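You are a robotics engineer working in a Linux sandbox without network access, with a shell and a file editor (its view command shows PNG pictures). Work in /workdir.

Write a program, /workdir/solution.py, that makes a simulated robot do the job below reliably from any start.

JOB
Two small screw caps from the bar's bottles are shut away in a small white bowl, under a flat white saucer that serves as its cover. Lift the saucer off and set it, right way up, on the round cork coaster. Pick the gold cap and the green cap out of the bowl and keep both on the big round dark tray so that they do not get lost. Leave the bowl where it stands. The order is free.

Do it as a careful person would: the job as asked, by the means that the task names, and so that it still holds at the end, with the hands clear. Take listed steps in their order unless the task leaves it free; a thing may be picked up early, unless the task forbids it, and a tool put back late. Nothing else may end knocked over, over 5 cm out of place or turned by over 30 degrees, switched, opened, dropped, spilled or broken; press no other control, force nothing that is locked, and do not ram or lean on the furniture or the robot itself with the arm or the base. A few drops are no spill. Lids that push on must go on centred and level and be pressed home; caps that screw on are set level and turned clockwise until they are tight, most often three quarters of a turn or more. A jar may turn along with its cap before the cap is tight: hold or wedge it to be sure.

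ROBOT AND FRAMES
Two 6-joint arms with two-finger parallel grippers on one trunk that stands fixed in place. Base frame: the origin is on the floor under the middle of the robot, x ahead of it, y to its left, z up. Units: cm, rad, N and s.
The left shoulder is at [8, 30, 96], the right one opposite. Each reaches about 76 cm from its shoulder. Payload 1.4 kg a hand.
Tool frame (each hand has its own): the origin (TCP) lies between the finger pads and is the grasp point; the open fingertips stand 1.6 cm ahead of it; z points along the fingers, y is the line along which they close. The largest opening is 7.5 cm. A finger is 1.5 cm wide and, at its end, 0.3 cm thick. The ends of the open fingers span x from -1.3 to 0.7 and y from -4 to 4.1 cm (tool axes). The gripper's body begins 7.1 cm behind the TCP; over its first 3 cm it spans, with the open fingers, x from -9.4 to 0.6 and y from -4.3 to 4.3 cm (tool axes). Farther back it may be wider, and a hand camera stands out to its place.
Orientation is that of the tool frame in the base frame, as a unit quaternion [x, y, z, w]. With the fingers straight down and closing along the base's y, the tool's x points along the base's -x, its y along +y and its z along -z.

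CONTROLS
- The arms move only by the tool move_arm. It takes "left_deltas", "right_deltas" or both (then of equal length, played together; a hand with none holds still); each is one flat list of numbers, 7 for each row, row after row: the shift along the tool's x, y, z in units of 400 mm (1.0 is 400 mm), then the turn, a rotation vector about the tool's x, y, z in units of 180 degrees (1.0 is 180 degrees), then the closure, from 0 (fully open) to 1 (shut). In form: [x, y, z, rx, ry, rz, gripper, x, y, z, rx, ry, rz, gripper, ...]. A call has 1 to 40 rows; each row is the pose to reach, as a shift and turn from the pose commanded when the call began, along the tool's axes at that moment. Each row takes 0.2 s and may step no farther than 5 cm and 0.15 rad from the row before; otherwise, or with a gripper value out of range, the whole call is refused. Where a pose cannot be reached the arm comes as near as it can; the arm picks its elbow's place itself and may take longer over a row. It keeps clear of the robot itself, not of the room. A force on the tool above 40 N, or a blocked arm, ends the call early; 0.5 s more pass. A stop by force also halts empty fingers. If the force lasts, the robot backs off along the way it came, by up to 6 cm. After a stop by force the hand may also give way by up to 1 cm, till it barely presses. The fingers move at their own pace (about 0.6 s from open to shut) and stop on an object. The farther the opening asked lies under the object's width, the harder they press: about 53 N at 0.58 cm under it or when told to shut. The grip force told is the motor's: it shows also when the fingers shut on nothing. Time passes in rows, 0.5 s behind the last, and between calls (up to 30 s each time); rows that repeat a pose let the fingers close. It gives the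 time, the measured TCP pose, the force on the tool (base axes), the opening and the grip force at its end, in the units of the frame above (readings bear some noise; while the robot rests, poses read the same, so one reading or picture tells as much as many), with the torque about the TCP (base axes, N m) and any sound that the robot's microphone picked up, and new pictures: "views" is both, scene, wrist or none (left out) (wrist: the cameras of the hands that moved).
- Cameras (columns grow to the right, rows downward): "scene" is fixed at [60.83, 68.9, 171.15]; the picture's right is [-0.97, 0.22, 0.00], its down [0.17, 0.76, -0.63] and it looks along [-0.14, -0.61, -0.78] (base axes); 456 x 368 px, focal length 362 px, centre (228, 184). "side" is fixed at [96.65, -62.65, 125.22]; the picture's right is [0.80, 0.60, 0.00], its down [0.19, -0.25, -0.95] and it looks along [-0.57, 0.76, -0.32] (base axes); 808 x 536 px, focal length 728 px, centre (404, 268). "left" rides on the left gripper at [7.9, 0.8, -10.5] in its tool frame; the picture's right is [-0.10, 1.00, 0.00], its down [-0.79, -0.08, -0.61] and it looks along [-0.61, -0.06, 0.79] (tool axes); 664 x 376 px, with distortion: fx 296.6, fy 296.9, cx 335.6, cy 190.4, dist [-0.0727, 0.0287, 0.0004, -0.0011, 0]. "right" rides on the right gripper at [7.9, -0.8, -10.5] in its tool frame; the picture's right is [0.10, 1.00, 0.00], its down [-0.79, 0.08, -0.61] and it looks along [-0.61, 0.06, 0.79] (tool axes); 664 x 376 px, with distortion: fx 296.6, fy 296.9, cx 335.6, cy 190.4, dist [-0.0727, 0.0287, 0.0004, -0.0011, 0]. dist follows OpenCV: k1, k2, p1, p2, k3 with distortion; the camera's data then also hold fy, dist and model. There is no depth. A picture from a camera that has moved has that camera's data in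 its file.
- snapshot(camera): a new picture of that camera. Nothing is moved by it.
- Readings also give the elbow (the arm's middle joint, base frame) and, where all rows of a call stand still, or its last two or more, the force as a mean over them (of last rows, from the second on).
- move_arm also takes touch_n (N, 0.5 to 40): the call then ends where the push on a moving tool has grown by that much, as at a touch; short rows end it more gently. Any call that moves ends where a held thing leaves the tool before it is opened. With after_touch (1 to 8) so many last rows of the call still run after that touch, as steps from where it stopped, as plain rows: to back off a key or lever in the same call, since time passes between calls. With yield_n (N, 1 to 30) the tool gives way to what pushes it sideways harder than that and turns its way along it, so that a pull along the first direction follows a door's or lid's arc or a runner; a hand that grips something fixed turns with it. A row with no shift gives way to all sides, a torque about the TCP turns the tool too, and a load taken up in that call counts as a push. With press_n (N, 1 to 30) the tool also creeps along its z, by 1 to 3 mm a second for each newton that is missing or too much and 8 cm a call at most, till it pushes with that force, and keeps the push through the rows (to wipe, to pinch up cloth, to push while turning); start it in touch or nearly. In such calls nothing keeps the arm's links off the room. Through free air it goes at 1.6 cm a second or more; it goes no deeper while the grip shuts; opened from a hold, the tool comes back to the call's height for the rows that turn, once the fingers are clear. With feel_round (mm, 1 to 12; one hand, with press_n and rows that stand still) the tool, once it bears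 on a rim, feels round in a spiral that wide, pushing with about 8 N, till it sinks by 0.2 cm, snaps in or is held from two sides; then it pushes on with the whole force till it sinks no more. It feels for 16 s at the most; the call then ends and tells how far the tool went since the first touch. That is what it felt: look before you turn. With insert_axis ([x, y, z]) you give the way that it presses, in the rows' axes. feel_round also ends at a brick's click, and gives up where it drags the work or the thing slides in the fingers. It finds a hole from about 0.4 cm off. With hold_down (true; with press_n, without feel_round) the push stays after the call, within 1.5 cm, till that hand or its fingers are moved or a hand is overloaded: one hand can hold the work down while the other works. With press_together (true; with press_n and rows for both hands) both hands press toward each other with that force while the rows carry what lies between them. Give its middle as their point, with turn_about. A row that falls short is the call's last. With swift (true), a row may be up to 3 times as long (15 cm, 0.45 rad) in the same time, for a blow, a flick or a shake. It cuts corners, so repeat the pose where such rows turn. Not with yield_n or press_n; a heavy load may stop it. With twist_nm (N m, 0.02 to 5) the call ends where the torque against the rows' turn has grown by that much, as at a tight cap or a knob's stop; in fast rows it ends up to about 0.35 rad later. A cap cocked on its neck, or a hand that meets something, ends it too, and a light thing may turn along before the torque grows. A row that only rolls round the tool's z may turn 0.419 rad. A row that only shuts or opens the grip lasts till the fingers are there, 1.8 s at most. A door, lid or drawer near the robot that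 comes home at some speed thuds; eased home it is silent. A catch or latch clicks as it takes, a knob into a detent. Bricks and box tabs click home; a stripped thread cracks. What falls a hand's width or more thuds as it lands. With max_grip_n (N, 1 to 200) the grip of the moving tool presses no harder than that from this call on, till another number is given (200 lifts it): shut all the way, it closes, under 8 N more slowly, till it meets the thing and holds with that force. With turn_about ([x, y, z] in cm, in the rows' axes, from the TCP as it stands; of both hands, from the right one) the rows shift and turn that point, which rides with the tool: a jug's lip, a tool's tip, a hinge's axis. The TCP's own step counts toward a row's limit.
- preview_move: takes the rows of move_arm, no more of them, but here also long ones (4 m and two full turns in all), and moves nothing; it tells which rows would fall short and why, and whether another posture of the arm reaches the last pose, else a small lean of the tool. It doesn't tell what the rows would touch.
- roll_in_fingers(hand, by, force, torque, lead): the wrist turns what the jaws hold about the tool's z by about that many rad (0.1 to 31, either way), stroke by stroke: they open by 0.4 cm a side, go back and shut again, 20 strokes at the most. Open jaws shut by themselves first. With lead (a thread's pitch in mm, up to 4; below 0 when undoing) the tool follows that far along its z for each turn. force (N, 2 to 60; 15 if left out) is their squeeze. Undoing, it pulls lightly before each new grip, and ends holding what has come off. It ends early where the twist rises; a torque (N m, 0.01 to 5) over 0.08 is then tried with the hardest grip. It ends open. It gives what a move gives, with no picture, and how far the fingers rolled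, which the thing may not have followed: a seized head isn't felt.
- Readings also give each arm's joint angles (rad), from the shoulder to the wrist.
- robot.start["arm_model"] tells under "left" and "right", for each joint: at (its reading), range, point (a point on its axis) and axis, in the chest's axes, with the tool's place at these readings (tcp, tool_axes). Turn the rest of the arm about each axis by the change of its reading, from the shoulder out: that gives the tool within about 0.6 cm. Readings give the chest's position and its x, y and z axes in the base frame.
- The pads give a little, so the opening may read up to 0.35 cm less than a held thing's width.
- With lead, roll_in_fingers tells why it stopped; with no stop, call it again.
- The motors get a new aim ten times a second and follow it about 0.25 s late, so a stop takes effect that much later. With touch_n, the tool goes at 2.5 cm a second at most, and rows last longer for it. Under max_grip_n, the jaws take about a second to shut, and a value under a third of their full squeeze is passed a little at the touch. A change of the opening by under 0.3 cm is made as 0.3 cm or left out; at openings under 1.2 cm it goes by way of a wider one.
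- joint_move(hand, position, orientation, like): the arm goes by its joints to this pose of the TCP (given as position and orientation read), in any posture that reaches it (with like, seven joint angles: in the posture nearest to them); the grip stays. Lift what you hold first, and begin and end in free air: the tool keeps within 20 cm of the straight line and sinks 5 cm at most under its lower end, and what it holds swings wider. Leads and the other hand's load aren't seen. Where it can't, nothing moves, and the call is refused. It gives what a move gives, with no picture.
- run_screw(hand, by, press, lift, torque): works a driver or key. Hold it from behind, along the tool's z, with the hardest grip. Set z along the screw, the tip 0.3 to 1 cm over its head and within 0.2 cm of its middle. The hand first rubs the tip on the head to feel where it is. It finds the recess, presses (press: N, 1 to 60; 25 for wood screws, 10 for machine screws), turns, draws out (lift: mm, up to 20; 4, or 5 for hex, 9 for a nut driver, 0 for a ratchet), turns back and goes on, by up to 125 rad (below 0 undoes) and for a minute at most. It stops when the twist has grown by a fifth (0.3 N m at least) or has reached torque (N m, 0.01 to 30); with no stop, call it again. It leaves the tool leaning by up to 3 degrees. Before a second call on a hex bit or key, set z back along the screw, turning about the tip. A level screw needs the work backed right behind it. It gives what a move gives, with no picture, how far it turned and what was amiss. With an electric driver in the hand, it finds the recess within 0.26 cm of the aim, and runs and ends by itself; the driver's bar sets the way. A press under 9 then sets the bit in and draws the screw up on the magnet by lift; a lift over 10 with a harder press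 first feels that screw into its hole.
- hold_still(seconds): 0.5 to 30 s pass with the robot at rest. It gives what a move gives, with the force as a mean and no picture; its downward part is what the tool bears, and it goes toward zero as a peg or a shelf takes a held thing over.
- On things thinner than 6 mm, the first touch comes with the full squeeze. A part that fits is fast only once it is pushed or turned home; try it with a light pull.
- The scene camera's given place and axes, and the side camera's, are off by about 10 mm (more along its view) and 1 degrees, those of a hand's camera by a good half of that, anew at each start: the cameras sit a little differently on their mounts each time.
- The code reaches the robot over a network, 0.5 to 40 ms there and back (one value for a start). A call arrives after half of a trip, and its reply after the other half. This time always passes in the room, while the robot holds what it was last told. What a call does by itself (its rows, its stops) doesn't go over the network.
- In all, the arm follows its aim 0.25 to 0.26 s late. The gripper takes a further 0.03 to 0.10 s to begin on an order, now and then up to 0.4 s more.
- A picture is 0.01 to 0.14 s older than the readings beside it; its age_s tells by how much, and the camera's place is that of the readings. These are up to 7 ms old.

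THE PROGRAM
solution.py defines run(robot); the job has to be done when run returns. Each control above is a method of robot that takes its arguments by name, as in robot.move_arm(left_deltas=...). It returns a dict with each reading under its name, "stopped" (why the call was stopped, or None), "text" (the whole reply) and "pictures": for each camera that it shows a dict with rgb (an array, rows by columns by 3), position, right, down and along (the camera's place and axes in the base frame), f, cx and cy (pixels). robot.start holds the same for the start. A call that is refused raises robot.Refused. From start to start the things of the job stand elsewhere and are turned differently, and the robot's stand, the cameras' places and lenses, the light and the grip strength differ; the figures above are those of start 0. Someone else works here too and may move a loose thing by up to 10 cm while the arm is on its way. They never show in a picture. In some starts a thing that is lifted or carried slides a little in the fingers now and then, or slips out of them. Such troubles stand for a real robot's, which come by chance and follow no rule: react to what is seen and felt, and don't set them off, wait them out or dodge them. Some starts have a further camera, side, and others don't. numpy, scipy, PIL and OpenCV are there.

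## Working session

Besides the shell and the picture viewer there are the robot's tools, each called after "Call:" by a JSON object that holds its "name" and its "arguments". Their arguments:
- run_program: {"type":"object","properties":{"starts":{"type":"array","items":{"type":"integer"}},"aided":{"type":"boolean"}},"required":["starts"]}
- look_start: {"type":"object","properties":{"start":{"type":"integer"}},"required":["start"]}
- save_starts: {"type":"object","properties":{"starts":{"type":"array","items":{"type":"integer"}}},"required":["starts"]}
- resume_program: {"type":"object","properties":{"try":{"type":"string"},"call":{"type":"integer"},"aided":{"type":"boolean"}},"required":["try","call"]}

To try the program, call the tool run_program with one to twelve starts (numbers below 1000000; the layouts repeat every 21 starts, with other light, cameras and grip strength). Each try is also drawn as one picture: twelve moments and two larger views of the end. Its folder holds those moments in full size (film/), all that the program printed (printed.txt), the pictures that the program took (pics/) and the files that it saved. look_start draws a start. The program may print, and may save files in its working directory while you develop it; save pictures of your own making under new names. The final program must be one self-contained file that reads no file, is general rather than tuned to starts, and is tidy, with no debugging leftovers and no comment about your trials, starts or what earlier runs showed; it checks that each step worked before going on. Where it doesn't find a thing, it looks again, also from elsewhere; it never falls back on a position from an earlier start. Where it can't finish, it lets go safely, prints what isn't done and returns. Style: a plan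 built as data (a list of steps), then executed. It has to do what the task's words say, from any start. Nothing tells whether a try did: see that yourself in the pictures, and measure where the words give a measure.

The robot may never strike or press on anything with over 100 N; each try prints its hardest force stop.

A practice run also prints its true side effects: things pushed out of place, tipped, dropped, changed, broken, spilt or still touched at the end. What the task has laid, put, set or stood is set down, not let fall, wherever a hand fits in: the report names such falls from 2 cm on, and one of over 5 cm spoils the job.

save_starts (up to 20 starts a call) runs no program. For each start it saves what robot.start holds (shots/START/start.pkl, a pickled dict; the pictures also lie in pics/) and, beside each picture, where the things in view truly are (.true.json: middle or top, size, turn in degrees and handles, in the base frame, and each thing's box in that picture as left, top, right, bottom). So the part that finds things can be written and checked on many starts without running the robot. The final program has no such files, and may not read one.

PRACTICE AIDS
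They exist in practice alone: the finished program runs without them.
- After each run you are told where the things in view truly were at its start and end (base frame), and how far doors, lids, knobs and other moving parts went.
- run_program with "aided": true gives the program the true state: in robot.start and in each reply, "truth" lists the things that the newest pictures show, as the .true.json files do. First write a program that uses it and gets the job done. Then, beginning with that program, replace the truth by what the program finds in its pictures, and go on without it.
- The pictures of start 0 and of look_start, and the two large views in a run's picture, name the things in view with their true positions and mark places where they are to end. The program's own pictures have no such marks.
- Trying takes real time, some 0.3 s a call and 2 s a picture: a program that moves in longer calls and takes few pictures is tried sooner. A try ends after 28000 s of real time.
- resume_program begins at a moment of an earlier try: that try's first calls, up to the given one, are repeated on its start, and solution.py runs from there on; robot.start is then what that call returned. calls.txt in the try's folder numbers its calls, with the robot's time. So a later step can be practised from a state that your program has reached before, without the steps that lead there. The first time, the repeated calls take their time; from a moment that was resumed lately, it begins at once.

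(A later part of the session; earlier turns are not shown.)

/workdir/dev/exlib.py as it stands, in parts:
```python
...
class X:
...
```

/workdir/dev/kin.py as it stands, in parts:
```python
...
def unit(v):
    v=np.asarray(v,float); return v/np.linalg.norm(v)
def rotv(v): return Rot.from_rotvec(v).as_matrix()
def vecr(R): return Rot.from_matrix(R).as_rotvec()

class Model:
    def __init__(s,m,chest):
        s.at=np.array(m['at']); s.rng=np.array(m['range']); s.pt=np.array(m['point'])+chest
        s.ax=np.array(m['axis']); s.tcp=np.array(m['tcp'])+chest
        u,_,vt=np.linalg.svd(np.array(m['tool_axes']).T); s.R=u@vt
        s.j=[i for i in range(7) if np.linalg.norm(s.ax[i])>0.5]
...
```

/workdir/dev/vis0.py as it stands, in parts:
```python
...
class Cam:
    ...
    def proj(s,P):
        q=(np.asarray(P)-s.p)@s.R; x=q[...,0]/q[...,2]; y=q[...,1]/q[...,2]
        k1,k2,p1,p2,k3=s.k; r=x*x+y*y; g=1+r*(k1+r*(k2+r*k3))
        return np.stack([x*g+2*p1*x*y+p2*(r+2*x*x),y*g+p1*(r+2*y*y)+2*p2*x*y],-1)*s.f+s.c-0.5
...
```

View /tmp/a.png

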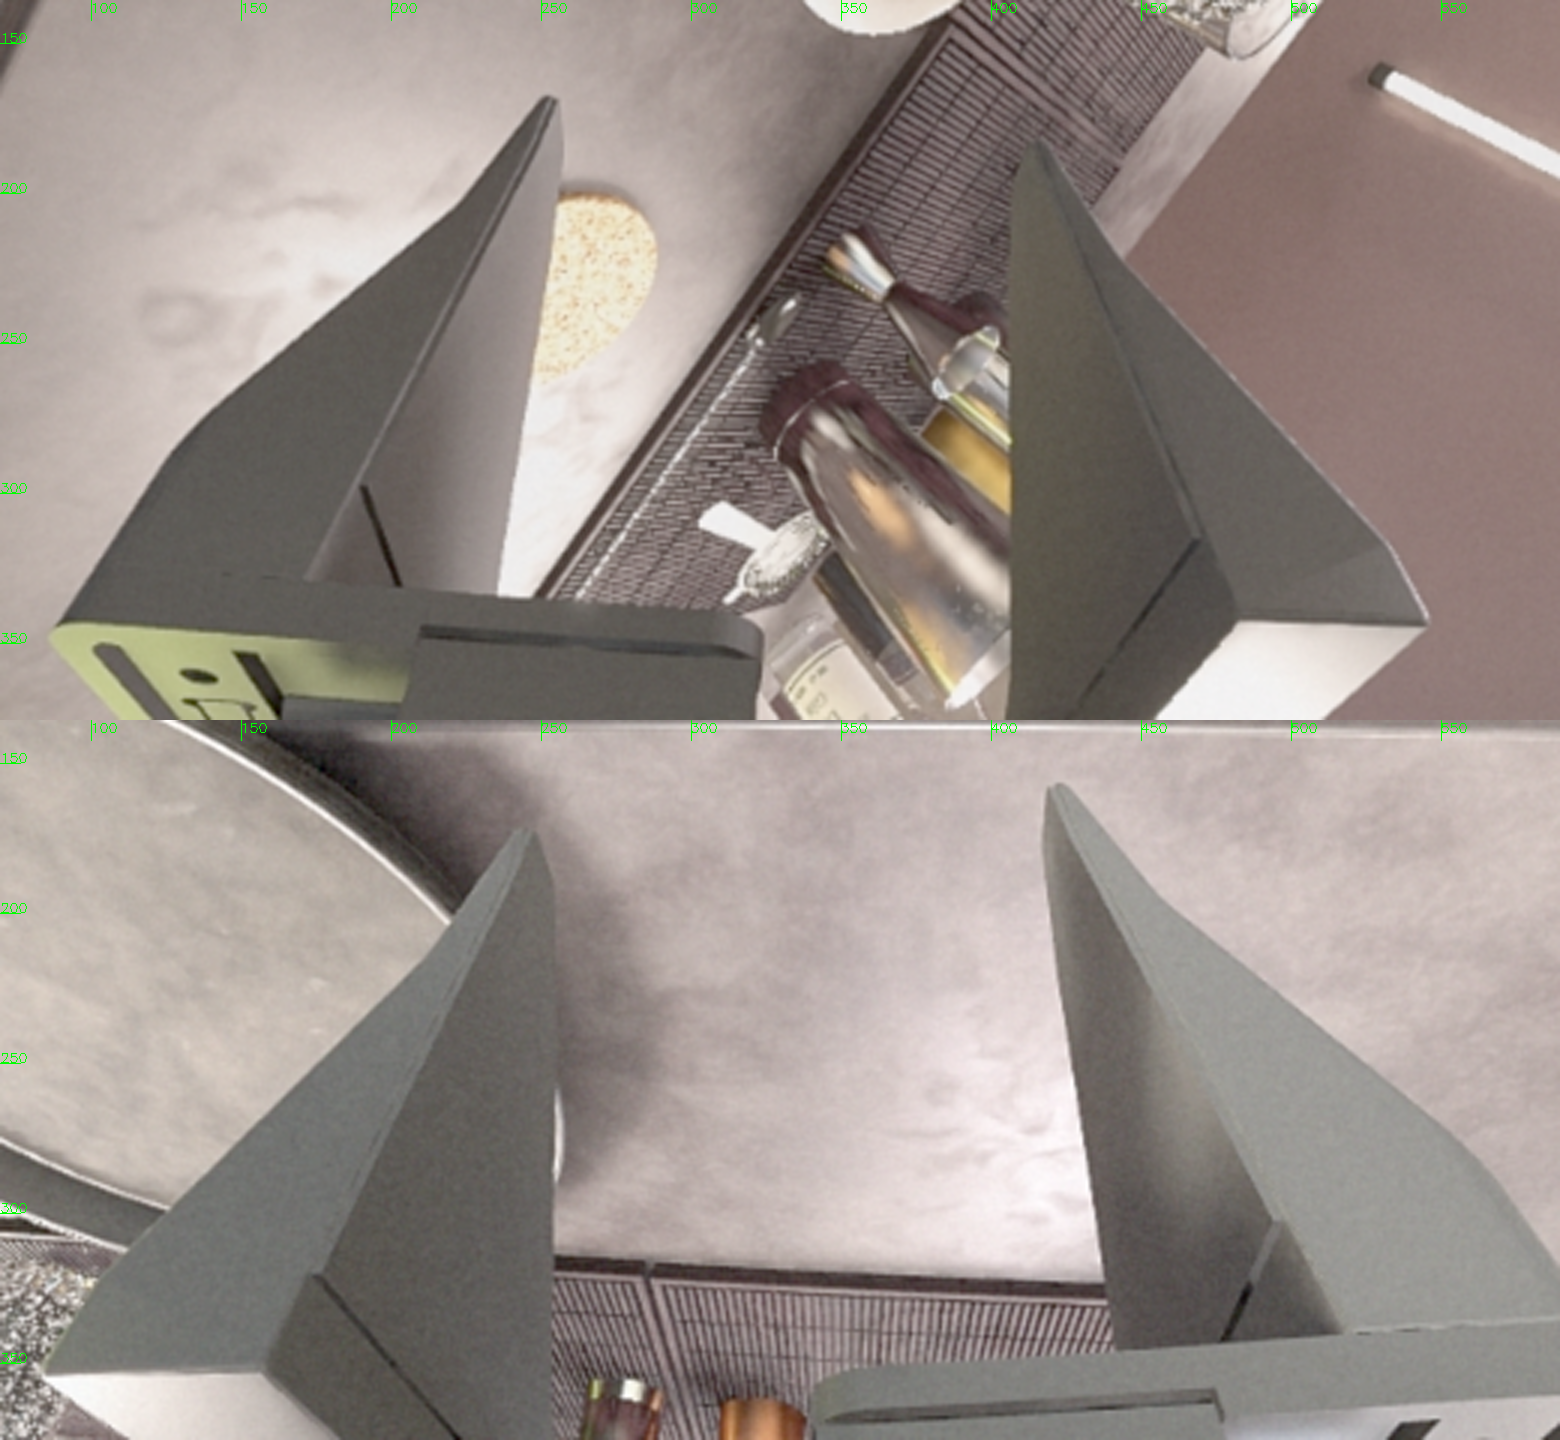

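```bash
cd /workdir/dev; cat > fing.py <<'E'
from vis0 import *
import pickle,os
np.set_printoptions(precision=2,suppress=True,linewidth=200)
def toolcam(r,h):
    cam=Cam(r['pictures'][h]);p=np.array(r[h+'_position']);R=Rot.from_quat(r[h+'_orientation']).as_matrix()
    cam.p=R.T@(cam.p-p); cam.R=R.T@cam.R; cam.w=r[h+'_opening']; return cam
groups=[]
for s in sorted(map(int,os.listdir('../shots'))):
    d=pickle.load(open(f'../shots/{s}/start.pkl','rb'))
    for h in('left','right'):
        if s==2 and h=='right': continue
        groups.append((s,h,[toolcam(d,h)]))
log=pickle.load(open('../runs/003_start2/log.pkl','rb'))
groups.append((2,'right',[toolcam(r,'right') for t,c,r in log if t in('v0','v1','v3','v5','open','back','b1')]))
NOM={}
for h in('left','right'):
    cs=[g[2][0] for g in groups if g[1]==h]
    NOM[h]=(np.median([c.p for c in cs],0),Rot.from_matrix([c.R for c in cs]).mean().as_matrix())
    print(h,NOM[h][0],NOM[h][1].round(4).tolist(), np.degrees(np.std([vecr(c.R@NOM[h][1].T) for c in cs],0)))
def setcam(c,h,x): c.p=NOM[h][0]+x[:3]; c.R=rotv(x[3:])@NOM[h][1]
def back(c,px,ax,val):
    K=np.array([[c.f[0],0,c.c[0]-.5],[0,c.f[1],c.c[1]-.5],[0,0,1]])
    d=c.R@np.r_[cv2.undistortPoints(np.array([[px]],float),K,c.k)[0,0],1]
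    return c.p+d*(val-c.p[ax])/d[ax]
c=groups[-1][2][1]
ta,tb=(253.3,168.3),(414.7,182.3)
def res(x):
    setcam(c,'right',np.r_[x,0,0,0]); return np.r_[c.proj([0,-3.85,1.6])-ta,c.proj([0,3.85,1.6])-tb]
x0=least_squares(res,np.zeros(3)).x; print(x0,res(x0))
for px in[(223.7,204),(129.7,283.3),(90.3,343.3),(444.7,221.7),(533.7,317.3),(545.7,343)]: print(back(c,px,0,0.65))
for px in[(257.3,185.7),(235.7,334)]: print(back(c,px,1,-3.75))
for px in[(407,199),(405.7,375.7)]: print(back(c,px,1,3.75))
E
python3 fing.py
```

```text
left [  7.93   0.78 -10.56] [[-0.0979, -0.787, -0.6092], [0.9952, -0.0775, -0.0598], [-0.0001, -0.6121, 0.7908]] [0.07 0.08 0.07]
right [  7.94  -0.76 -10.47] [[0.0977, -0.7871, -0.609], [0.9952, 0.0771, 0.0599], [-0.0001, -0.612, 0.7909]] [0.07 0.06 0.07]
[ 0.05 -0.04  0.57] [-0.04  0.48  0.04 -0.5 ]
[ 0.65 -4.16 -1.72]
[ 0.65 -5.72 -5.25]
[ 0.65 -5.75 -6.87]
[ 0.65  4.11 -1.81]
[ 0.65  5.68 -5.63]
[ 0.65  5.62 -6.37]
[-1.07 -3.75  1.71]
[-4.59 -3.75 -3.96]
[-1.11  3.75  1.63]
[-6.05  3.75 -4.79]
```

```bash
cd /workdir/dev; sed -i '/^c=groups\[-1\]/,$d' fing.py; cat >> fing.py <<'E'
V0=np.array([[0.1,4.0,1.6],[0.65,4.13,-1.75],[0.65,5.7,-5.3],[0.65,5.7,-6.4],[0.1,3.75,1.6],[-1.1,3.75,1.6],[-4.6,3.75,-3.9]])
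SEG=[(0,1,8),(1,2,14),(4,5,4),(5,6,14),(0,4,1)]
def samples(V,w):
    P=[];T=[]
    for sg in(1,-1):
        W=(V+[0,(w-7.5)/2,0])*[1,sg,1]
        for a,b,n in SEG:
            for k in range(n):
                t=(k+.7)/(n+.4) if n>1 else .5
                P.append(W[a]+(W[b]-W[a])*t); T.append(unit(W[b]-W[a]))
    return np.array(P),np.array(T)
def normals(c,P,T):
    u=c.proj(P); t=c.proj(P+.01*T)-u; n=np.c_[t[:,1],-t[:,0]]; return u,n/np.linalg.norm(n,axis=1)[:,None]
def grads(c,sig):
    g=np.sqrt(c.rgb.astype(np.float32)+4); g=cv2.GaussianBlur(g,(0,0),sig)
    return cv2.Sobel(g,cv2.CV_32F,1,0)/8,cv2.Sobel(g,cv2.CV_32F,0,1)/8
def coarse(cs,h,V):
    a=np.arange(-1.6,1.61,.1); G=np.stack(np.meshgrid(a,a,a),-1).reshape(-1,3); S=0
    for c in cs:
        setcam(c,h,np.zeros(6)); P,T=samples(V,c.w); u,n=normals(c,P,T); gx,gy=grads(c,1.5)
        U=np.round(c.proj(P[None]-G[:,None])).astype(int); X=U[...,0].clip(0,663);Y=U[...,1].clip(0,375)
        m=np.linalg.norm(gx[Y,X]*n[:,0,None]+gy[Y,X]*n[:,1,None],axis=-1)-np.linalg.norm(gx[Y,X]*n[:,1,None]-gy[Y,X]*n[:,0,None],axis=-1)
        S=S+(m/(np.abs(m)+0.15)).mean(1)
    i=S.argmax(); return np.r_[G[i],0,0,0],S[i]/len(cs)
def edges(c,V,L):
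    P,T=samples(V,c.w); u,n=normals(c,P,T)
    g=cv2.GaussianBlur(c.rgb.astype(np.float32),(0,0),0.8)
    s=np.arange(-L,L+.01,.25); Q=(u[:,None]+s[None,:,None]*n[:,None]).astype(np.float32)
    v=cv2.remap(g,Q[...,0],Q[...,1],cv2.INTER_LINEAR,borderMode=cv2.BORDER_REPLICATE)
    d=np.linalg.norm(np.gradient(v,axis=1),axis=2); i=d.argmax(1)
    ok=(d.max(1)>1.0)&(i>0)&(i<len(s)-1)&(u[:,1]<372)
    return u+s[i][:,None]*n,n,ok
PR=np.array([.55]*3+[np.radians(.55)]*3)
def resid(cs,h,V,x,E):
    out=[]
    for c,(e,n,ok) in zip(cs,E):
        setcam(c,h,x); out.append(np.sum((c.proj(samples(V,c.w)[0])-e)*n,1)[ok])
    return np.concatenate(out)
def refine(cs,h,V,x,Ls=(5,3,2)):
    for L in Ls:
        for c in cs: setcam(c,h,x)
        E=[edges(c,V,L) for c in cs]
        sol=least_squares(lambda x:np.r_[resid(cs,h,V,x,E),0.5*x/PR],x,loss='soft_l1',f_scale=.5); x=sol.x
    return x,E,sol.fun[:-6]
if __name__=='__main__':
  V=V0.copy(); X=[coarse(cs,h,V) for s,h,cs in groups]; sc=[x[1] for x in X]; X=[x[0] for x in X]
  for it in range(4):
    out=[refine(cs,h,V,x,(5,3,2) if it<2 else (3,2)) for (s,h,cs),x in zip(groups,X)]; X=[o[0] for o in out]
    q=np.array([np.mean(np.abs(o[2])<.7) for o in out]); print('q',np.sort(q)[:8],q.mean())
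    free=[(0,0),(0,1),(1,0),(1,1),(1,2),(2,0),(2,1),(4,0),(5,0),(5,2),(6,0)]
    def mk(v):
        W=V.copy()
        for (i,j),a in zip(free,v): W[i,j]+=a
        W[4,0]=W[0,0]
        return W
    nf=len(free); N=len(groups)
    # Gauss-Newton bundle
    v=np.zeros(nf); Xa=np.array(X)
    for k in range(3):
        H=np.zeros((nf+6*N,nf+6*N)); b=np.zeros(nf+6*N)
        for gi,((s,h,cs),o) in enumerate(zip(groups,out)):
            if q[gi]<0.5: 
                idx=np.arange(nf+6*gi,nf+6*gi+6); H[idx,idx]+=1; continue
            f=lambda z:resid(cs,h,mk(z[:nf]),z[nf:],o[1])
            z=np.r_[v,Xa[gi]]; r=f(z); J=np.array([(f(z+1e-4*e)-r)/1e-4 for e in np.eye(len(z))]).T
            w=1/(1+(r/.5)**2)/.5**2; idx=np.r_[np.arange(nf),nf+6*gi+np.arange(6)]
            H[np.ix_(idx,idx)]+=J.T@(J*w[:,None]); b[idx]-=J.T@(r*w)
            H[idx[nf:],idx[nf:]]+=1/PR**2; b[idx[nf:]]-=Xa[gi]/PR**2
        H[np.arange(nf),np.arange(nf)]+=1/.1**2; b[:nf]-=v/.1**2
        d=np.linalg.solve(H,b); v+=d[:nf]; Xa+=d[nf:].reshape(N,6)
    V=mk(v); X=list(Xa); print(V.round(3).tolist()); print(Xa.mean(0)*[1,1,1,57,57,57],Xa.std(0)*[1,1,1,57,57,57])
  ims=[]
  for (s,h,cs),x,qq,s0 in zip(groups,X,q,sc):
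    if qq<0.8 or s in(0,2,11): print(s,h,x*[1,1,1,57,57,57],round(qq,2),round(s0,2))
  for gi in np.argsort(q)[:6]:
    s,h,cs=groups[gi]; c=cs[0]; setcam(c,h,X[gi]); im=c.rgb[:,:,::-1].copy()
    for k in c.proj(samples(V,c.w)[0]): cv2.circle(im,tuple(np.round(k).astype(int)),1,(0,0,255),-1)
    ims.append(im[100:,60:600])
  cv2.imwrite('/tmp/a.png',np.vstack([np.hstack(ims[i:i+3]) for i in (0,3)]))
  pickle.dump((V,{(s,h):x for (s,h,_),x in zip(groups,X)}),open('fing.pkl','wb'))
E
time python3 fing.py
```

```text
left [  7.93   0.78 -10.56] [[-0.0979, -0.787, -0.6092], [0.9952, -0.0775, -0.0598], [-0.0001, -0.6121, 0.7908]] [0.07 0.08 0.07]
right [  7.94  -0.76 -10.47] [[0.0977, -0.7871, -0.609], [0.9952, 0.0771, 0.0599], [-0.0001, -0.612, 0.7909]] [0.07 0.06 0.07]
q [0.6  0.67 0.67 0.68 0.69 0.69 0.7  0.7 ] 0.7765047638864669
[[0.376, 3.979, 1.6], [0.648, 4.311, -1.482], [0.807, 5.742, -5.3], [0.65, 5.7, -6.4], [0.376, 3.75, 1.6], [-0.945, 3.75, 1.616], [-4.675, 3.75, -3.9]]
[-0.21 -0.03  0.1  -0.01 -0.03 -0.06] [0.47 0.29 0.63 0.39 0.36 0.32]
q [0.68 0.72 0.75 0.76 0.78 0.8  0.8  0.82] 0.8926343824113775
[[0.427, 4.017, 1.6], [0.698, 4.347, -1.447], [0.887, 5.755, -5.3], [0.65, 5.7, -6.4], [0.427, 3.75, 1.6], [-0.897, 3.75, 1.593], [-4.605, 3.75, -3.9]]
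[-0.13 -0.02  0.11  0.   -0.   -0.03] [0.47 0.29 0.63 0.37 0.37 0.33]
q [0.67 0.75 0.77 0.79 0.8  0.8  0.83 0.84] 0.9012908687054466
[[0.463, 4.029, 1.6], [0.732, 4.356, -1.43], [0.922, 5.77, -5.3], [0.65, 5.7, -6.4], [0.463, 3.75, 1.6], [-0.867, 3.75, 1.579], [-4.554, 3.75, -3.9]]
[-0.08 -0.02  0.11  0.01  0.   -0.03] [0.47 0.28 0.63 0.37 0.36 0.31]
q [0.69 0.72 0.74 0.75 0.75 0.75 0.81 0.82] 0.8978491535785541
[[0.489, 4.03, 1.6], [0.745, 4.368, -1.421], [0.948, 5.771, -5.3], [0.65, 5.7, -6.4], [0.489, 3.75, 1.6], [-0.846, 3.75, 1.571], [-4.519, 3.75, -3.9]]
[-0.05 -0.03  0.1  -0.01  0.01 -0.05] [0.47 0.29 0.63 0.36 0.38 0.31]
0 left [ 0.7  -0.23 -0.71 -0.08 -0.3  -0.14] 0.99 0.76
0 right [-0.69 -0.36  1.66  0.13 -0.02 -0.25] 0.72 0.61
2 left [ 0.62 -0.1   0.11 -0.25  0.65  0.8 ] 0.94 0.76
11 left [-1.02 -0.41  1.22 -0.01 -0.03  0.82] 0.92 0.73
11 right [ 0.94 -0.55 -0.89  0.31  0.85 -0.32] 0.88 0.69
16 right [-0.04 -0.5   0.67  0.34  0.13  0.1 ] 0.75 0.6
23 right [-0.24  0.17  0.19  0.11  0.6   0.34] 0.75 0.63
28 right [ 0.67 -0.02  0.2  -0.09  0.58 -0.42] 0.74 0.65
30 right [ 0.81 -0.08 -0.7  -0.07  0.04  0.  ] 0.75 0.57
2 right [ 0.38 -0.09  0.32  0.4   0.98 -0.79] 0.69 0.61
real	1m6.027s
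user	0m59.115s
sys	0m7.039s
```

View /tmp/a.png

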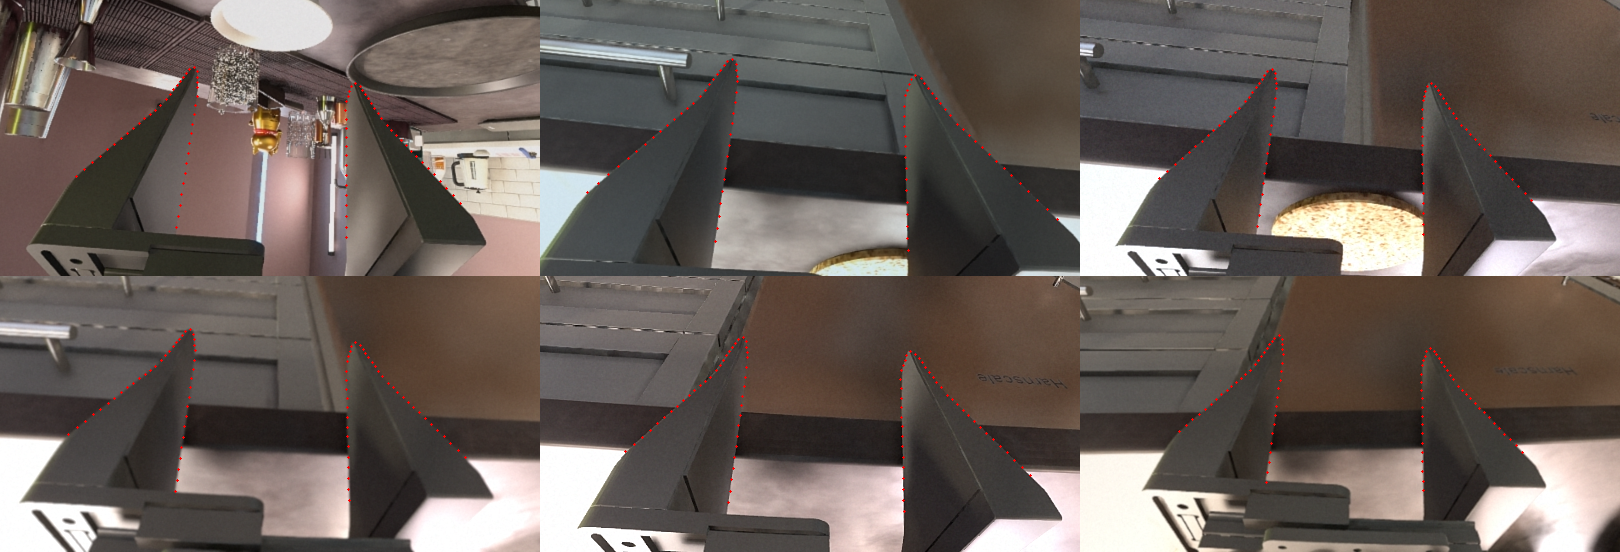

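```bash
cd /workdir/dev; cat > plan0.py <<'E'
import numpy as np
from scipy.spatial.transform import Rotation
UP=np.array([0,0,1.]); COUNTER=90.0
def unit(v):
    v=np.asarray(v,float); return v/np.linalg.norm(v,axis=-1,keepdims=True)
def rotv(v): return Rotation.from_rotvec(v).as_matrix()
def vecr(R): return Rotation.from_matrix(R).as_rotvec()
def heading(a): return np.stack([np.cos(a),np.sin(a),np.zeros_like(a)],-1)
def frame(yaw,tilt,roll=0.0):
    yaw,tilt,roll=np.broadcast_arrays(yaw,tilt,roll)
    ang=np.stack([yaw,np.pi-tilt,roll],-1)
    return Rotation.from_euler('ZYZ',ang).as_matrix()
class Reach:
    def __init__(s,m,chest):
        pt=np.array(m['point'])+chest; ax=np.array(m['axis']); at=np.array(m['at']); s.rng=np.array(m['range'])
        T=np.array(m['tool_axes']); s.base=pt[0]*[1,1,0]; s.sh=np.array([np.linalg.norm((pt[1]-pt[0])[:2]),pt[1,2]])
        s.L1=np.linalg.norm(pt[3]-pt[1]); s.L2=np.linalg.norm(pt[4]-pt[3])
        W=pt[6]+ax[6]*np.dot(pt[5]-pt[6],ax[6]); s.L3=np.linalg.norm(W-pt[4])
        s.w=T@(W-np.array(m['tcp'])-chest)
        s.bend=at[3]-np.arccos(np.dot(unit(pt[3]-pt[1]),unit(pt[4]-pt[3])))
    def solve(s,p,R):
        W=p+R@s.w-s.base; az=np.arctan2(W[...,1],W[...,0]); e=heading(az); l=np.cross(UP,e); z=R[...,2]
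        pitch=np.arctan2(np.sum(z*e,-1),-z[...,2]); swing=np.arcsin(np.clip(np.sum(z*l,-1),-1,1))
        r=np.hypot(W[...,0],W[...,1])-s.L3*np.sin(pitch)-s.sh[0]; h=W[...,2]+s.L3*np.cos(pitch)-s.sh[1]
        d=np.hypot(r,h)
        elbow=np.arccos(np.clip((d*d-s.L1**2-s.L2**2)/(2*s.L1*s.L2),-1,1))
        q1=np.arctan2(r,h)-np.arctan2(s.L2*np.sin(elbow),s.L1+s.L2*np.cos(elbow)); q3=elbow+s.bend
        q4=np.pi-pitch-q1-q3
        x0=-e*np.cos(pitch)[...,None]-UP*np.sin(pitch)[...,None]
        roll=np.arctan2(-np.sum(R[...,1]*x0,-1),np.sum(R[...,0]*x0,-1))
        return d,np.stack([az,q1,q3,q4,swing,roll],-1)
    def margin(s,p,R):
        d,q=s.solve(p,R); r=s.rng
        return np.min([s.L1+s.L2-d,10*(q[...,1]-r[1,0]),10*(r[3,1]-q[...,2]),10*(r[4,1]-np.abs(q[...,3])),10*(1.2-np.abs(q[...,4])),10*(r[6,1]-np.abs(q[...,5]))],0)
def line(a,b,n): return np.linspace(a,b,n)
def hand_points(w,cam):
    e=[line([.55,0,1.6],[.75,0,-1.5],9),line([.55,.3,1.6],[.75,.6,-1.5],9),line([.75,.6,-1.5],[.9,2,-5.3],9),line([.75,0,-1.5],[.9,0,-6.4],9),line([.9,2,-5.3],[.9,2,-7],3),
       line([.55,.3,1.6],[-.95,.3,1.6],4),line([-.95,0,1.6],[-4.6,0,-3.9],12),line([-.95,.3,1.6],[-4.6,1.5,-3.9],12)]
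    f=np.vstack(e)+[0,w/2,0]
    body=np.array([[x,y,z] for x in np.linspace(-9.4,.6,6) for y in np.linspace(-4.6,4.6,5) for z in(-7.1,-10)])
    box=cam+1.4*np.array([[x,y,z] for x in(-1,0,1) for y in(-1,0,1) for z in(-1,0,1) if abs(x)+abs(y)+abs(z)>0])/np.array([[np.sqrt(abs(x)+abs(y)+abs(z))**.7] for x in(-1,0,1) for y in(-1,0,1) for z in(-1,0,1) if abs(x)+abs(y)+abs(z)>0])
    return np.vstack([f,f*[1,-1,1]]),np.vstack([body,box])
SH={'bowl':(5.6,5.15,4.3,2.9,.5),'tray':(17.5,16.9,15.8,2.4,.3),'saucer':(6.8,0,0,1.8,0),'coaster':(5,0,0,.6,0),'cap':(1.55,0,0,2,0)}
def gap(P,kind,c):
    ro,ri,rf,H,fl=SH[kind]; r=np.hypot(P[...,0]-c[0],P[...,1]-c[1]); z=P[...,2]-c[2]
    dr=r-ro
    if ri: dr=np.maximum(dr,np.interp(z,[fl,H],[rf,ri])-r)
    dz=z-H; d=np.where((dr>0)&(dz>0),np.hypot(dr,dz),np.maximum(dr,dz))
    return d
def clearance(p,R,pts,world):
    P=p[...,None,:]+pts@np.swapaxes(R,-1,-2)
    return np.min([gap(P,k,c).min(-1) for k,c in world],0),P[...,2].min(-1)-COUNTER
def cap_pose(c,yaw,tilt,fwd=0.45,low=0.4):
    R=frame(yaw,tilt); p=c-fwd*heading(yaw)+UP*(low+.55*np.sin(tilt)+1.6*np.cos(tilt))[...,None]
    return p,R
def plan_cap(arms,c,world,tray,verbose=False):
    best=None
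    for h,a in arms.items():
        az=np.arctan2(*(c-a.base)[1::-1]); cam=np.array([7.9,.8 if h=='left' else -.8,-10.5])
        for tilt in np.radians(np.arange(24,54,2.)):
            yaw=az+np.radians(np.arange(-60,61,5.)); t=np.full_like(yaw,tilt)
            p,R=cap_pose(c,yaw,t); m=np.minimum(a.margin(p,R),a.margin(p+UP*4-heading(yaw)*1.5,R)+.3)
            f,b=hand_points(4.8,cam); cf,_=clearance(p,R,f,world); cb,ct=clearance(p,R,b,world)
            sc=3*np.minimum(cf,.6)+np.minimum(np.minimum(cb,ct),2)+1.5*np.minimum(m,1.8)-2*tilt-.3*np.abs(yaw-az)-100*(m<.4)
            i=sc.argmax()
            if m[i]<.4: continue
            pl=plan_drop(h,a,tilt,world,tray)
            if best is None or sc[i]+pl[0]>best[0]: best=(sc[i]+pl[0],h,yaw[i],tilt,dict(cf=cf[i],cb=cb[i],ct=ct[i],m=m[i]),pl)
    return best
def plan_drop(h,a,tilt,world,tray):
    cam=np.array([7.9,.8 if h=='left' else -.8,-10.5])
    g=np.array([[x,y,0] for x in np.arange(-12,12.1,1.5) for y in np.arange(-12,12.1,1.5) if np.hypot(x,y)<=12.5])
    g=np.repeat(g,3,0); c=tray+g+[0,0,.3]; yaw=np.arctan2(*(c-a.base).T[1::-1])+np.tile([0,-.3,.3],len(g)//3)
    p,R=cap_pose(c,yaw,np.full_like(yaw,tilt)); m=np.minimum(a.margin(p,R),a.margin(p+UP*4-heading(yaw)*1.5,R)+.3)
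    f,b=hand_points(4.8,cam); cf,_=clearance(p,R,f[::3],world); cb,ct=clearance(p,R,b,world)
    off=np.linalg.norm(g,axis=1)
    sc=np.minimum(cf,2.5)+np.minimum(cb,2.5)+1.5*np.minimum(m,1.8)-.012*off**2-100*(m<.4)-.2*np.tile([0,1,1],len(g)//3)
    i=sc.argmax(); return sc[i],c[i],yaw[i],dict(cf=cf[i],cb=cb[i],m=m[i],off=off[i])
E
cat > t3.py <<'E'
from plan0 import *
import pickle,json,time
np.set_printoptions(precision=2,suppress=True,linewidth=200)
rd=lambda d:{k:round(float(v),2) for k,v in d.items()}
for s in range(21):
    try: d=pickle.load(open(f'../shots/{s}/start.pkl','rb'))
    except: continue
    T={t['name']:np.r_[t['centre'][:2],90] for t in json.load(open(f'../shots/{s}/pics/000_scene.true.json'))['things']}
    arms={h:Reach(d['arm_model'][h],np.array(d['chest position'])) for h in('left','right')}
    if s<2:
        for h in arms: print(arms[h].solve(np.array(d[h+'_position']),Rotation.from_quat(d[h+'_orientation']).as_matrix()),d[h+'_joint angles'])
    B=T['berry bowl'];K=T['spare coaster'];Y=T['round tray']
    w=[('bowl',B),('tray',Y),('saucer',K+[0,0,.6])]
    b=plan_cap(arms,B+[-2,0,.5],w+[('cap',B+[2,0,.5])],Y)
    b2=plan_cap(arms,B+[2,0,.5],w+[('cap',b[5][1])],Y)
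    for x in b,b2: print(s,B[:2],x[1],np.degrees(x[2:4]),rd(x[4]),rd(x[5][3]))
E
time python3 t3.py
```

```text
(np.float64(31.64528349187838), array([ 0.01,  0.13,  2.06,  0.93, -0.01,  0.01])) [-0.005, 0.136, 0.0, 2.061, 0.935, 1.566, -0.005]
(np.float64(39.70163705997598), array([-0.  ,  0.47,  1.63,  1.05,  0.01, -0.  ])) [-0.003, 0.466, 0.0, 1.627, 1.045, 1.564, -0.003]
0 [63.  4.] left [-5.3 42. ] {'cf': 0.17, 'cb': 4.88, 'ct': 3.42, 'm': 2.06} {'cf': 10.6, 'cb': 2.88, 'm': 11.42, 'off': 0.0}
0 [63.  4.] left [-3.78 50.  ] {'cf': 0.44, 'cb': 3.56, 'ct': 1.5, 'm': 1.8} {'cf': 2.48, 'cb': 3.95, 'm': 9.21, 'off': 6.18}
(np.float64(40.45670667994112), array([0.63, 0.02, 1.58, 1.5 , 0.01, 0.63])) [-0.632, 0.023, 0.0, 1.583, 1.503, 1.581, -0.628]
(np.float64(41.323657938906834), array([ 0.01,  0.08,  1.53,  1.53, -0.01,  0.01])) [0.005, 0.084, 0.0, 1.525, 1.532, 1.578, 0.007]
1 [53. -1.] left [ 0.42 32.  ] {'cf': 0.48, 'cb': 5.47, 'ct': 5.75, 'm': 2.1} {'cf': 11.63, 'cb': 4.93, 'm': 9.24, 'off': 0.0}
1 [53. -1.] left [-2.33 38.  ] {'cf': 0.47, 'cb': 4.82, 'ct': 4.37, 'm': 1.92} {'cf': 2.87, 'cb': 5.19, 'm': 10.53, 'off': 6.0}
2 [53.  4.] left [-0.02 24.  ] {'cf': 0.66, 'cb': 5.93, 'ct': 7.51, 'm': 2.13} {'cf': 12.17, 'cb': 6.58, 'm': 7.25, 'off': 0.0}
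2 [53.  4.] left [ 2.04 32.  ] {'cf': 0.49, 'cb': 5.35, 'ct': 5.75, 'm': 1.94} {'cf': 3.29, 'cb': 3.51, 'm': 8.93, 'off': 6.0}
4 [58. -6.] right [ 0.66 36.  ] {'cf': 0.41, 'cb': 5.23, 'ct': 4.83, 'm': 3.96} {'cf': 4.48, 'cb': 4.32, 'm': 1.83, 'off': 8.75}
4 [58. -6.] right [-1.02 40.  ] {'cf': 0.49, 'cb': 4.63, 'ct': 3.9, 'm': 2.31} {'cf': 2.63, 'cb': 2.76, 'm': 1.8, 'off': 9.12}
6 [63. -6.] right [-1.43 48.  ] {'cf': 0.04, 'cb': 4.55, 'ct': 1.98, 'm': 4.6} {'cf': 3.72, 'cb': 3.14, 'm': 1.93, 'off': 8.49}
6 [63. -6.] right [ 2.14 48.  ] {'cf': 0.47, 'cb': 3.8, 'ct': 1.98, 'm': 1.74} {'cf': 1.93, 'cb': 4.02, 'm': 1.91, 'off': 10.61}
7 [63. -6.] right [-1.43 46.  ] {'cf': 0.08, 'cb': 4.66, 'ct': 2.47, 'm': 3.82} {'cf': 2.6, 'cb': 4.31, 'm': 1.81, 'off': 10.61}
7 [63. -6.] right [ 2.13 50.  ] {'cf': 0.47, 'cb': 3.56, 'ct': 1.5, 'm': 2.51} {'cf': 1.77, 'cb': 3.85, 'm': 1.57, 'off': 10.61}
8 [ 58. -11.] right [ 0.81 36.  ] {'cf': 0.41, 'cb': 5.23, 'ct': 4.83, 'm': 6.07} {'cf': 4.85, 'cb': 4.11, 'm': 2.42, 'off': 8.49}
8 [ 58. -11.] right [-0.61 38.  ] {'cf': 0.5, 'cb': 4.83, 'ct': 4.37, 'm': 3.6} {'cf': 2.56, 'cb': 4.18, 'm': 2.38, 'off': 10.5}
9 [ 53. -11.] right [ 2.88 24.  ] {'cf': 0.61, 'cb': 5.93, 'ct': 7.51, 'm': 5.34} {'cf': 7.44, 'cb': 5.09, 'm': 1.89, 'off': 6.36}
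9 [ 53. -11.] right [ 1.18 38.  ] {'cf': 0.49, 'cb': 4.82, 'ct': 4.37, 'm': 7.72} {'cf': 3.07, 'cb': 3.6, 'm': 2.14, 'off': 0.0}
10 [53. -6.] right [-1.92 26.  ] {'cf': 0.58, 'cb': 5.82, 'ct': 7.08, 'm': 3.65} {'cf': 4.89, 'cb': 5.95, 'm': 1.93, 'off': 9.6}
10 [53. -6.] left [-1.3 48. ] {'cf': 0.49, 'cb': 3.81, 'ct': 1.98, 'm': 2.29} {'cf': 4.17, 'cb': 3.33, 'm': 8.97, 'off': 1.5}
11 [63. -6.] right [-1.42 48.  ] {'cf': 0.04, 'cb': 4.55, 'ct': 1.98, 'm': 4.62} {'cf': 2.44, 'cb': 4.08, 'm': 1.7, 'off': 10.61}
11 [63. -6.] right [ 2.14 48.  ] {'cf': 0.47, 'cb': 3.8, 'ct': 1.98, 'm': 1.77} {'cf': 0.86, 'cb': 4.08, 'm': 1.7, 'off': 10.61}
12 [ 58. -11.] right [ 0.8 36. ] {'cf': 0.41, 'cb': 5.23, 'ct': 4.83, 'm': 6.12} {'cf': 4.89, 'cb': 4.12, 'm': 2.14, 'off': 8.49}
12 [ 58. -11.] right [-0.62 38.  ] {'cf': 0.5, 'cb': 4.83, 'ct': 4.37, 'm': 3.64} {'cf': 2.56, 'cb': 4.11, 'm': 1.96, 'off': 10.5}
13 [58. -6.] right [ 0.65 36.  ] {'cf': 0.41, 'cb': 5.23, 'ct': 4.83, 'm': 3.93} {'cf': 3.41, 'cb': 5.31, 'm': 1.83, 'off': 10.06}
13 [58. -6.] right [-1.03 42.  ] {'cf': 0.49, 'cb': 4.44, 'ct': 3.42, 'm': 3.07} {'cf': 2.55, 'cb': 3.36, 'm': 2.56, 'off': 9.49}
14 [58. -6.] left [-15.76  44.  ] {'cf': 0.01, 'cb': 4.74, 'ct': 2.95, 'm': 2.14} {'cf': 10.4, 'cb': 2.61, 'm': 10.36, 'off': 0.0}
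14 [58. -6.] right [-1.03 48.  ] {'cf': 0.49, 'cb': 3.81, 'ct': 1.98, 'm': 5.45} {'cf': 2.3, 'cb': 4.08, 'm': 1.92, 'off': 10.61}
15 [58. -6.] right [ 0.61 32.  ] {'cf': 0.48, 'cb': 5.47, 'ct': 5.75, 'm': 2.4} {'cf': 6.84, 'cb': 3.58, 'm': 1.78, 'off': 6.36}
15 [58. -6.] right [-1.07 46.  ] {'cf': 0.49, 'cb': 4.03, 'ct': 2.47, 'm': 4.65} {'cf': 2.73, 'cb': 2.3, 'm': 1.79, 'off': 0.0}
16 [ 53. -11.] right [ 2.89 24.  ] {'cf': 0.61, 'cb': 5.93, 'ct': 7.51, 'm': 5.33} {'cf': 5.36, 'cb': 5.72, 'm': 1.87, 'off': 8.75}
16 [ 53. -11.] right [ 1.19 42.  ] {'cf': 0.49, 'cb': 4.44, 'ct': 3.42, 'm': 9.29} {'cf': 4.24, 'cb': 2.52, 'm': 1.84, 'off': 2.12}
17 [58. -6.] right [ 0.65 38.  ] {'cf': 0.36, 'cb': 5.11, 'ct': 4.37, 'm': 4.71} {'cf': 3.65, 'cb': 4.7, 'm': 2.12, 'off': 9.6}
17 [58. -6.] right [-1.03 44.  ] {'cf': 0.49, 'cb': 4.24, 'ct': 2.95, 'm': 3.86} {'cf': 2.75, 'cb': 2.66, 'm': 2.02, 'off': 9.0}
18 [48. -6.] right [ 0.97 26.  ] {'cf': 0.6, 'cb': 5.82, 'ct': 7.08, 'm': 5.86} {'cf': 7.56, 'cb': 4.49, 'm': 1.83, 'off': 5.41}
18 [48. -6.] right [-1.38 38.  ] {'cf': 0.49, 'cb': 4.82, 'ct': 4.37, 'm': 8.42} {'cf': 2.56, 'cb': 3.84, 'm': 2.08, 'off': 2.12}
19 [58. -6.] right [ 0.63 36.  ] {'cf': 0.41, 'cb': 5.23, 'ct': 4.83, 'm': 3.95} {'cf': 5.31, 'cb': 3.34, 'm': 1.97, 'off': 7.5}
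19 [58. -6.] right [-1.05 40.  ] {'cf': 0.49, 'cb': 4.63, 'ct': 3.9, 'm': 2.31} {'cf': 2.88, 'cb': 2.91, 'm': 2.71, 'off': 9.0}
20 [ 53. -11.] right [ 2.89 24.  ] {'cf': 0.61, 'cb': 5.93, 'ct': 7.51, 'm': 5.33} {'cf': 7.42, 'cb': 5.09, 'm': 2.02, 'off': 6.36}
20 [ 53. -11.] right [ 1.19 36.  ] {'cf': 0.5, 'cb': 5.01, 'ct': 4.83, 'm': 6.89} {'cf': 2.46, 'cb': 3.45, 'm': 2.33, 'off': 1.5}
real	0m8.997s
user	0m8.514s
sys	0m0.608s
```

```bash
cd /workdir/dev; cat > e2.py <<'E'
import pickle
np.set_printoptions(precision=2,suppress=True,linewidth=200)
class Lost(Exception): pass
class X:
    def __init__(s,robot):
        s.robot=robot; s.r=dict(robot.start); s.log=[('start',None,None,robot.start)]
        s.grip={h:0.0 for h in('left','right')}
        s.truth={}; s.caps=[]; s.note(robot.start); s.holding=False
        s.cmd={h:s.pose(h) for h in s.grip}
        s.arms={h:Reach(robot.start['arm_model'][h],np.array(robot.start['chest position'])) for h in s.grip}
    def note(s,r):
        s.r.update(r)
        t=r.get('truth') or []
        caps=[]
        for th in t:
            n=th['name']
            if n=='lid': caps.append(th); continue
            if n in s.truth and np.linalg.norm(np.subtract(th['centre'],s.truth[n]['centre']))>.6 and not(s.holding and 'dish' in n): print('MOVED',n,s.truth[n]['centre'],th['centre'],th.get('tilt'),s.r['time_s'])
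            s.truth[n]=th
        if len(caps)==2: s.caps=caps
    def at(s,n): t=s.truth[n]; return np.r_[t['centre'][:2],t['foot_top_z'][0]]
    def pose(s,h): return np.array(s.r[h+'_position']),Rotation.from_quat(s.r[h+'_orientation']).as_matrix()
    def go(s,h,p=None,R=None,g=None,step=3.0,turn=0.13,hold=0,tag='',**kw):
        p0,R0=s.pose(h); pc,Rc=s.cmd[h]
        p=p0 if p is None else np.array(p,float); R=R0 if R is None else R
        d=R0.T@(p-p0); w=vecr(R0.T@R)
        n=int(max(1,np.ceil(np.linalg.norm(d)/step),np.ceil(np.linalg.norm(w)/turn)))
        if g is not None: s.grip[h]=g
        rows=[np.r_[d*k/n/40,w*k/n/np.pi,s.grip[h]] for k in list(range(1,n+1))+[n]*hold]
        r=s.robot.move_arm(**{h+'_deltas':[float(v) for v in np.concatenate(rows)]},**kw)
        s.cmd[h]=(pc+Rc@d,Rc@rotv(w))
        s.note(r); s.log.append((tag,h,s.cmd[h],r))
        p1,R1=s.pose(h)
        print(tag,h,'want',p,'err',p1-p,'rot',np.degrees(vecr(R1@R.T)),'c-m',s.cmd[h][0]-p1,'F',r[h+'_force'],'open',r[h+'_opening'],r[h+'_grasp_force'],r['stopped'],'t',r['time_s'])
        for l in r['text'].split('\n'):
            if ':' not in l or 'reach' in l or 'sound' in l or 'heard' in l: print('   TEXT',l)
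        if s.holding and (r['stopped'] or r[h+'_opening']<.15):
            print('LOST',r['text'])
            for i in range(3):
                s.snap('scene','lost'); s.snap(h,'lost'); print(s.caps,s.truth['lemon slice dish']); s.note(s.robot.hold_still(seconds=1))
            raise Lost()
        return r
    def to(s,h,p,R,tol=.2,tag='',view=True,**kw):
        s.go(h,p,R,tag=tag,**kw)
        for i in range(4):
            if np.linalg.norm(s.pose(h)[0]-p)<tol: break
            s.go(h,p,R,tag=tag+'+')
        if view: s.snap(h,tag)
    def snap(s,c,tag=''):
        r=s.robot.snapshot(camera=c); s.note(r); s.log.append((tag,c,None,{**s.r,**r})); return r
def run(robot):
    x=X(robot)
    try: go(x)
    except Lost: pass
    finally: pickle.dump(x.log,open('log.pkl','wb'))
def azi(a,c): return np.arctan2(*(c-a.base)[1::-1])
def park(x,h,view=False):
    a=x.arms[h]; yaw=np.radians(35 if h=='left' else -35)
    x.go(h,a.base+heading(yaw)*30+UP*106,frame(yaw,.35),g=0,tag='park')
def go(x):
    for h in('left','right'):
        p,R=x.pose(h)
        if p[2]<100: x.go(h,[p[0],p[1],101],tag='up')
        park(x,h)
    x.snap('scene','parked')
    h='right'; a=x.arms[h]; D='lemon slice dish'; K='spare coaster'
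    yaw=azi(a,(x.at(D)+x.at(K))/2)
    x.to(h,a.base+heading(yaw)*36+UP*110,frame(yaw,.4),tol=9,tag='survey')
    def rim(c,yaw=None):
        yaw=azi(a,c) if yaw is None else yaw
        R=frame(yaw,np.radians(34),-np.pi/2); return c+UP*1.75-heading(yaw)*6.55-R[:,2]*.2,R
    P,R=rim(x.at(D)); x.to(h,P-R[:,2]*12,R,tol=9,tag='s12'); x.snap('scene','s12')
    P,R=rim(x.at(D)); x.to(h,P-R[:,2]*4,R,g=.65,tag='s4')
    P,R=rim(x.at(D)); x.to(h,P,R,step=1,tag='s0')
    x.go(h,g=1,hold=2,tag='shut',views='wrist'); x.holding=True
    x.to(h,P+UP*1.6,R,tol=.4,step=1,tag='lift')
    k=x.at(K)+UP*.6; c=x.at(D); mid=k+unit((c-k)*[1,1,0])*10; mid[2]=c[2]
    P,R=rim(mid); x.to(h,P,R,tol=9,step=2,tag='mid'); x.snap('scene','mid')
    P,R=rim(x.at(K)+UP*.6); x.to(h,P+UP*2.5,R,tol=.4,step=2,tag='over')
    P,R=rim(x.at(K)+UP*.6); x.to(h,P,R,tol=.5,step=.7,tag='down')
    x.go(h,P-UP*.5,R,tag='press',views='wrist')
    x.holding=False; x.go(h,g=.78,hold=2,tag='open',views='wrist')
    x.to(h,P-R[:,2]*12,R,tol=9,step=1.5,tag='back'); x.snap('scene','back')
    B=x.at('berry bowl'); yaw=azi(a,B)
    x.to(h,B-heading(yaw)*14+UP*14,frame(yaw,np.radians(30)),g=0,tol=9,tag='bowl')
    last=h; placed=[]
    for n in range(2):
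        B=x.at('berry bowl'); Y=x.at('round tray')
        caps=[np.r_[t['centre'][:2],t['foot_top_z'][0]] for t in x.caps]; print(x.caps)
        todo=sorted([c for c in caps if np.linalg.norm((c-Y)[:2])>16],key=lambda c:c[0])
        c=todo[0]; w=[('bowl',B),('tray',Y),('saucer',x.at(D))]+[('cap',o) for o in caps if o is not c]
        sc,h,yaw,tilt,info,pl=plan_cap(x.arms,c,w,Y); print(h,np.degrees([yaw,tilt]),info,pl)
        if h!=last: park(x,last)
        last=h
        P,R=cap_pose(c,np.array(yaw),np.array(tilt)); u=heading(yaw)
        x.to(h,P+UP*9-u*7,R,g=0,tol=9,tag='c9')
        x.to(h,P+UP*6-u*3,R,g=.36,tol=.4,tag='c6')
        x.to(h,P+UP*3-u*1.2,R,tag='c3')
        x.to(h,P,R,step=.8,tag='c0')
        x.go(h,g=1,hold=5,max_grip_n=15,tag='shut',views='wrist'); x.holding=True
        x.to(h,P+UP*3.8-u*1,R,tol=.5,step=1,tag='clift')
        x.snap('scene','clift')
        P,R=cap_pose(pl[1],np.array(pl[2]),np.array(tilt)); u=heading(pl[2])
        x.to(h,P+UP*4-u*1,R,tol=.5,step=2,tag='cover'); x.snap('scene','cover')
        x.to(h,P,R,tol=.4,step=.8,tag='cdown')
        x.holding=False; x.go(h,g=.3,hold=2,tag='open')
        x.to(h,P+UP*9-u*7,R,tol=9,step=1.5,tag='cback'); x.snap('scene','cback')
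    park(x,h); x.snap('scene','end'); print(x.caps)
E
cat plan0.py e2.py > ../solution.py
```

```text
(no output)
```

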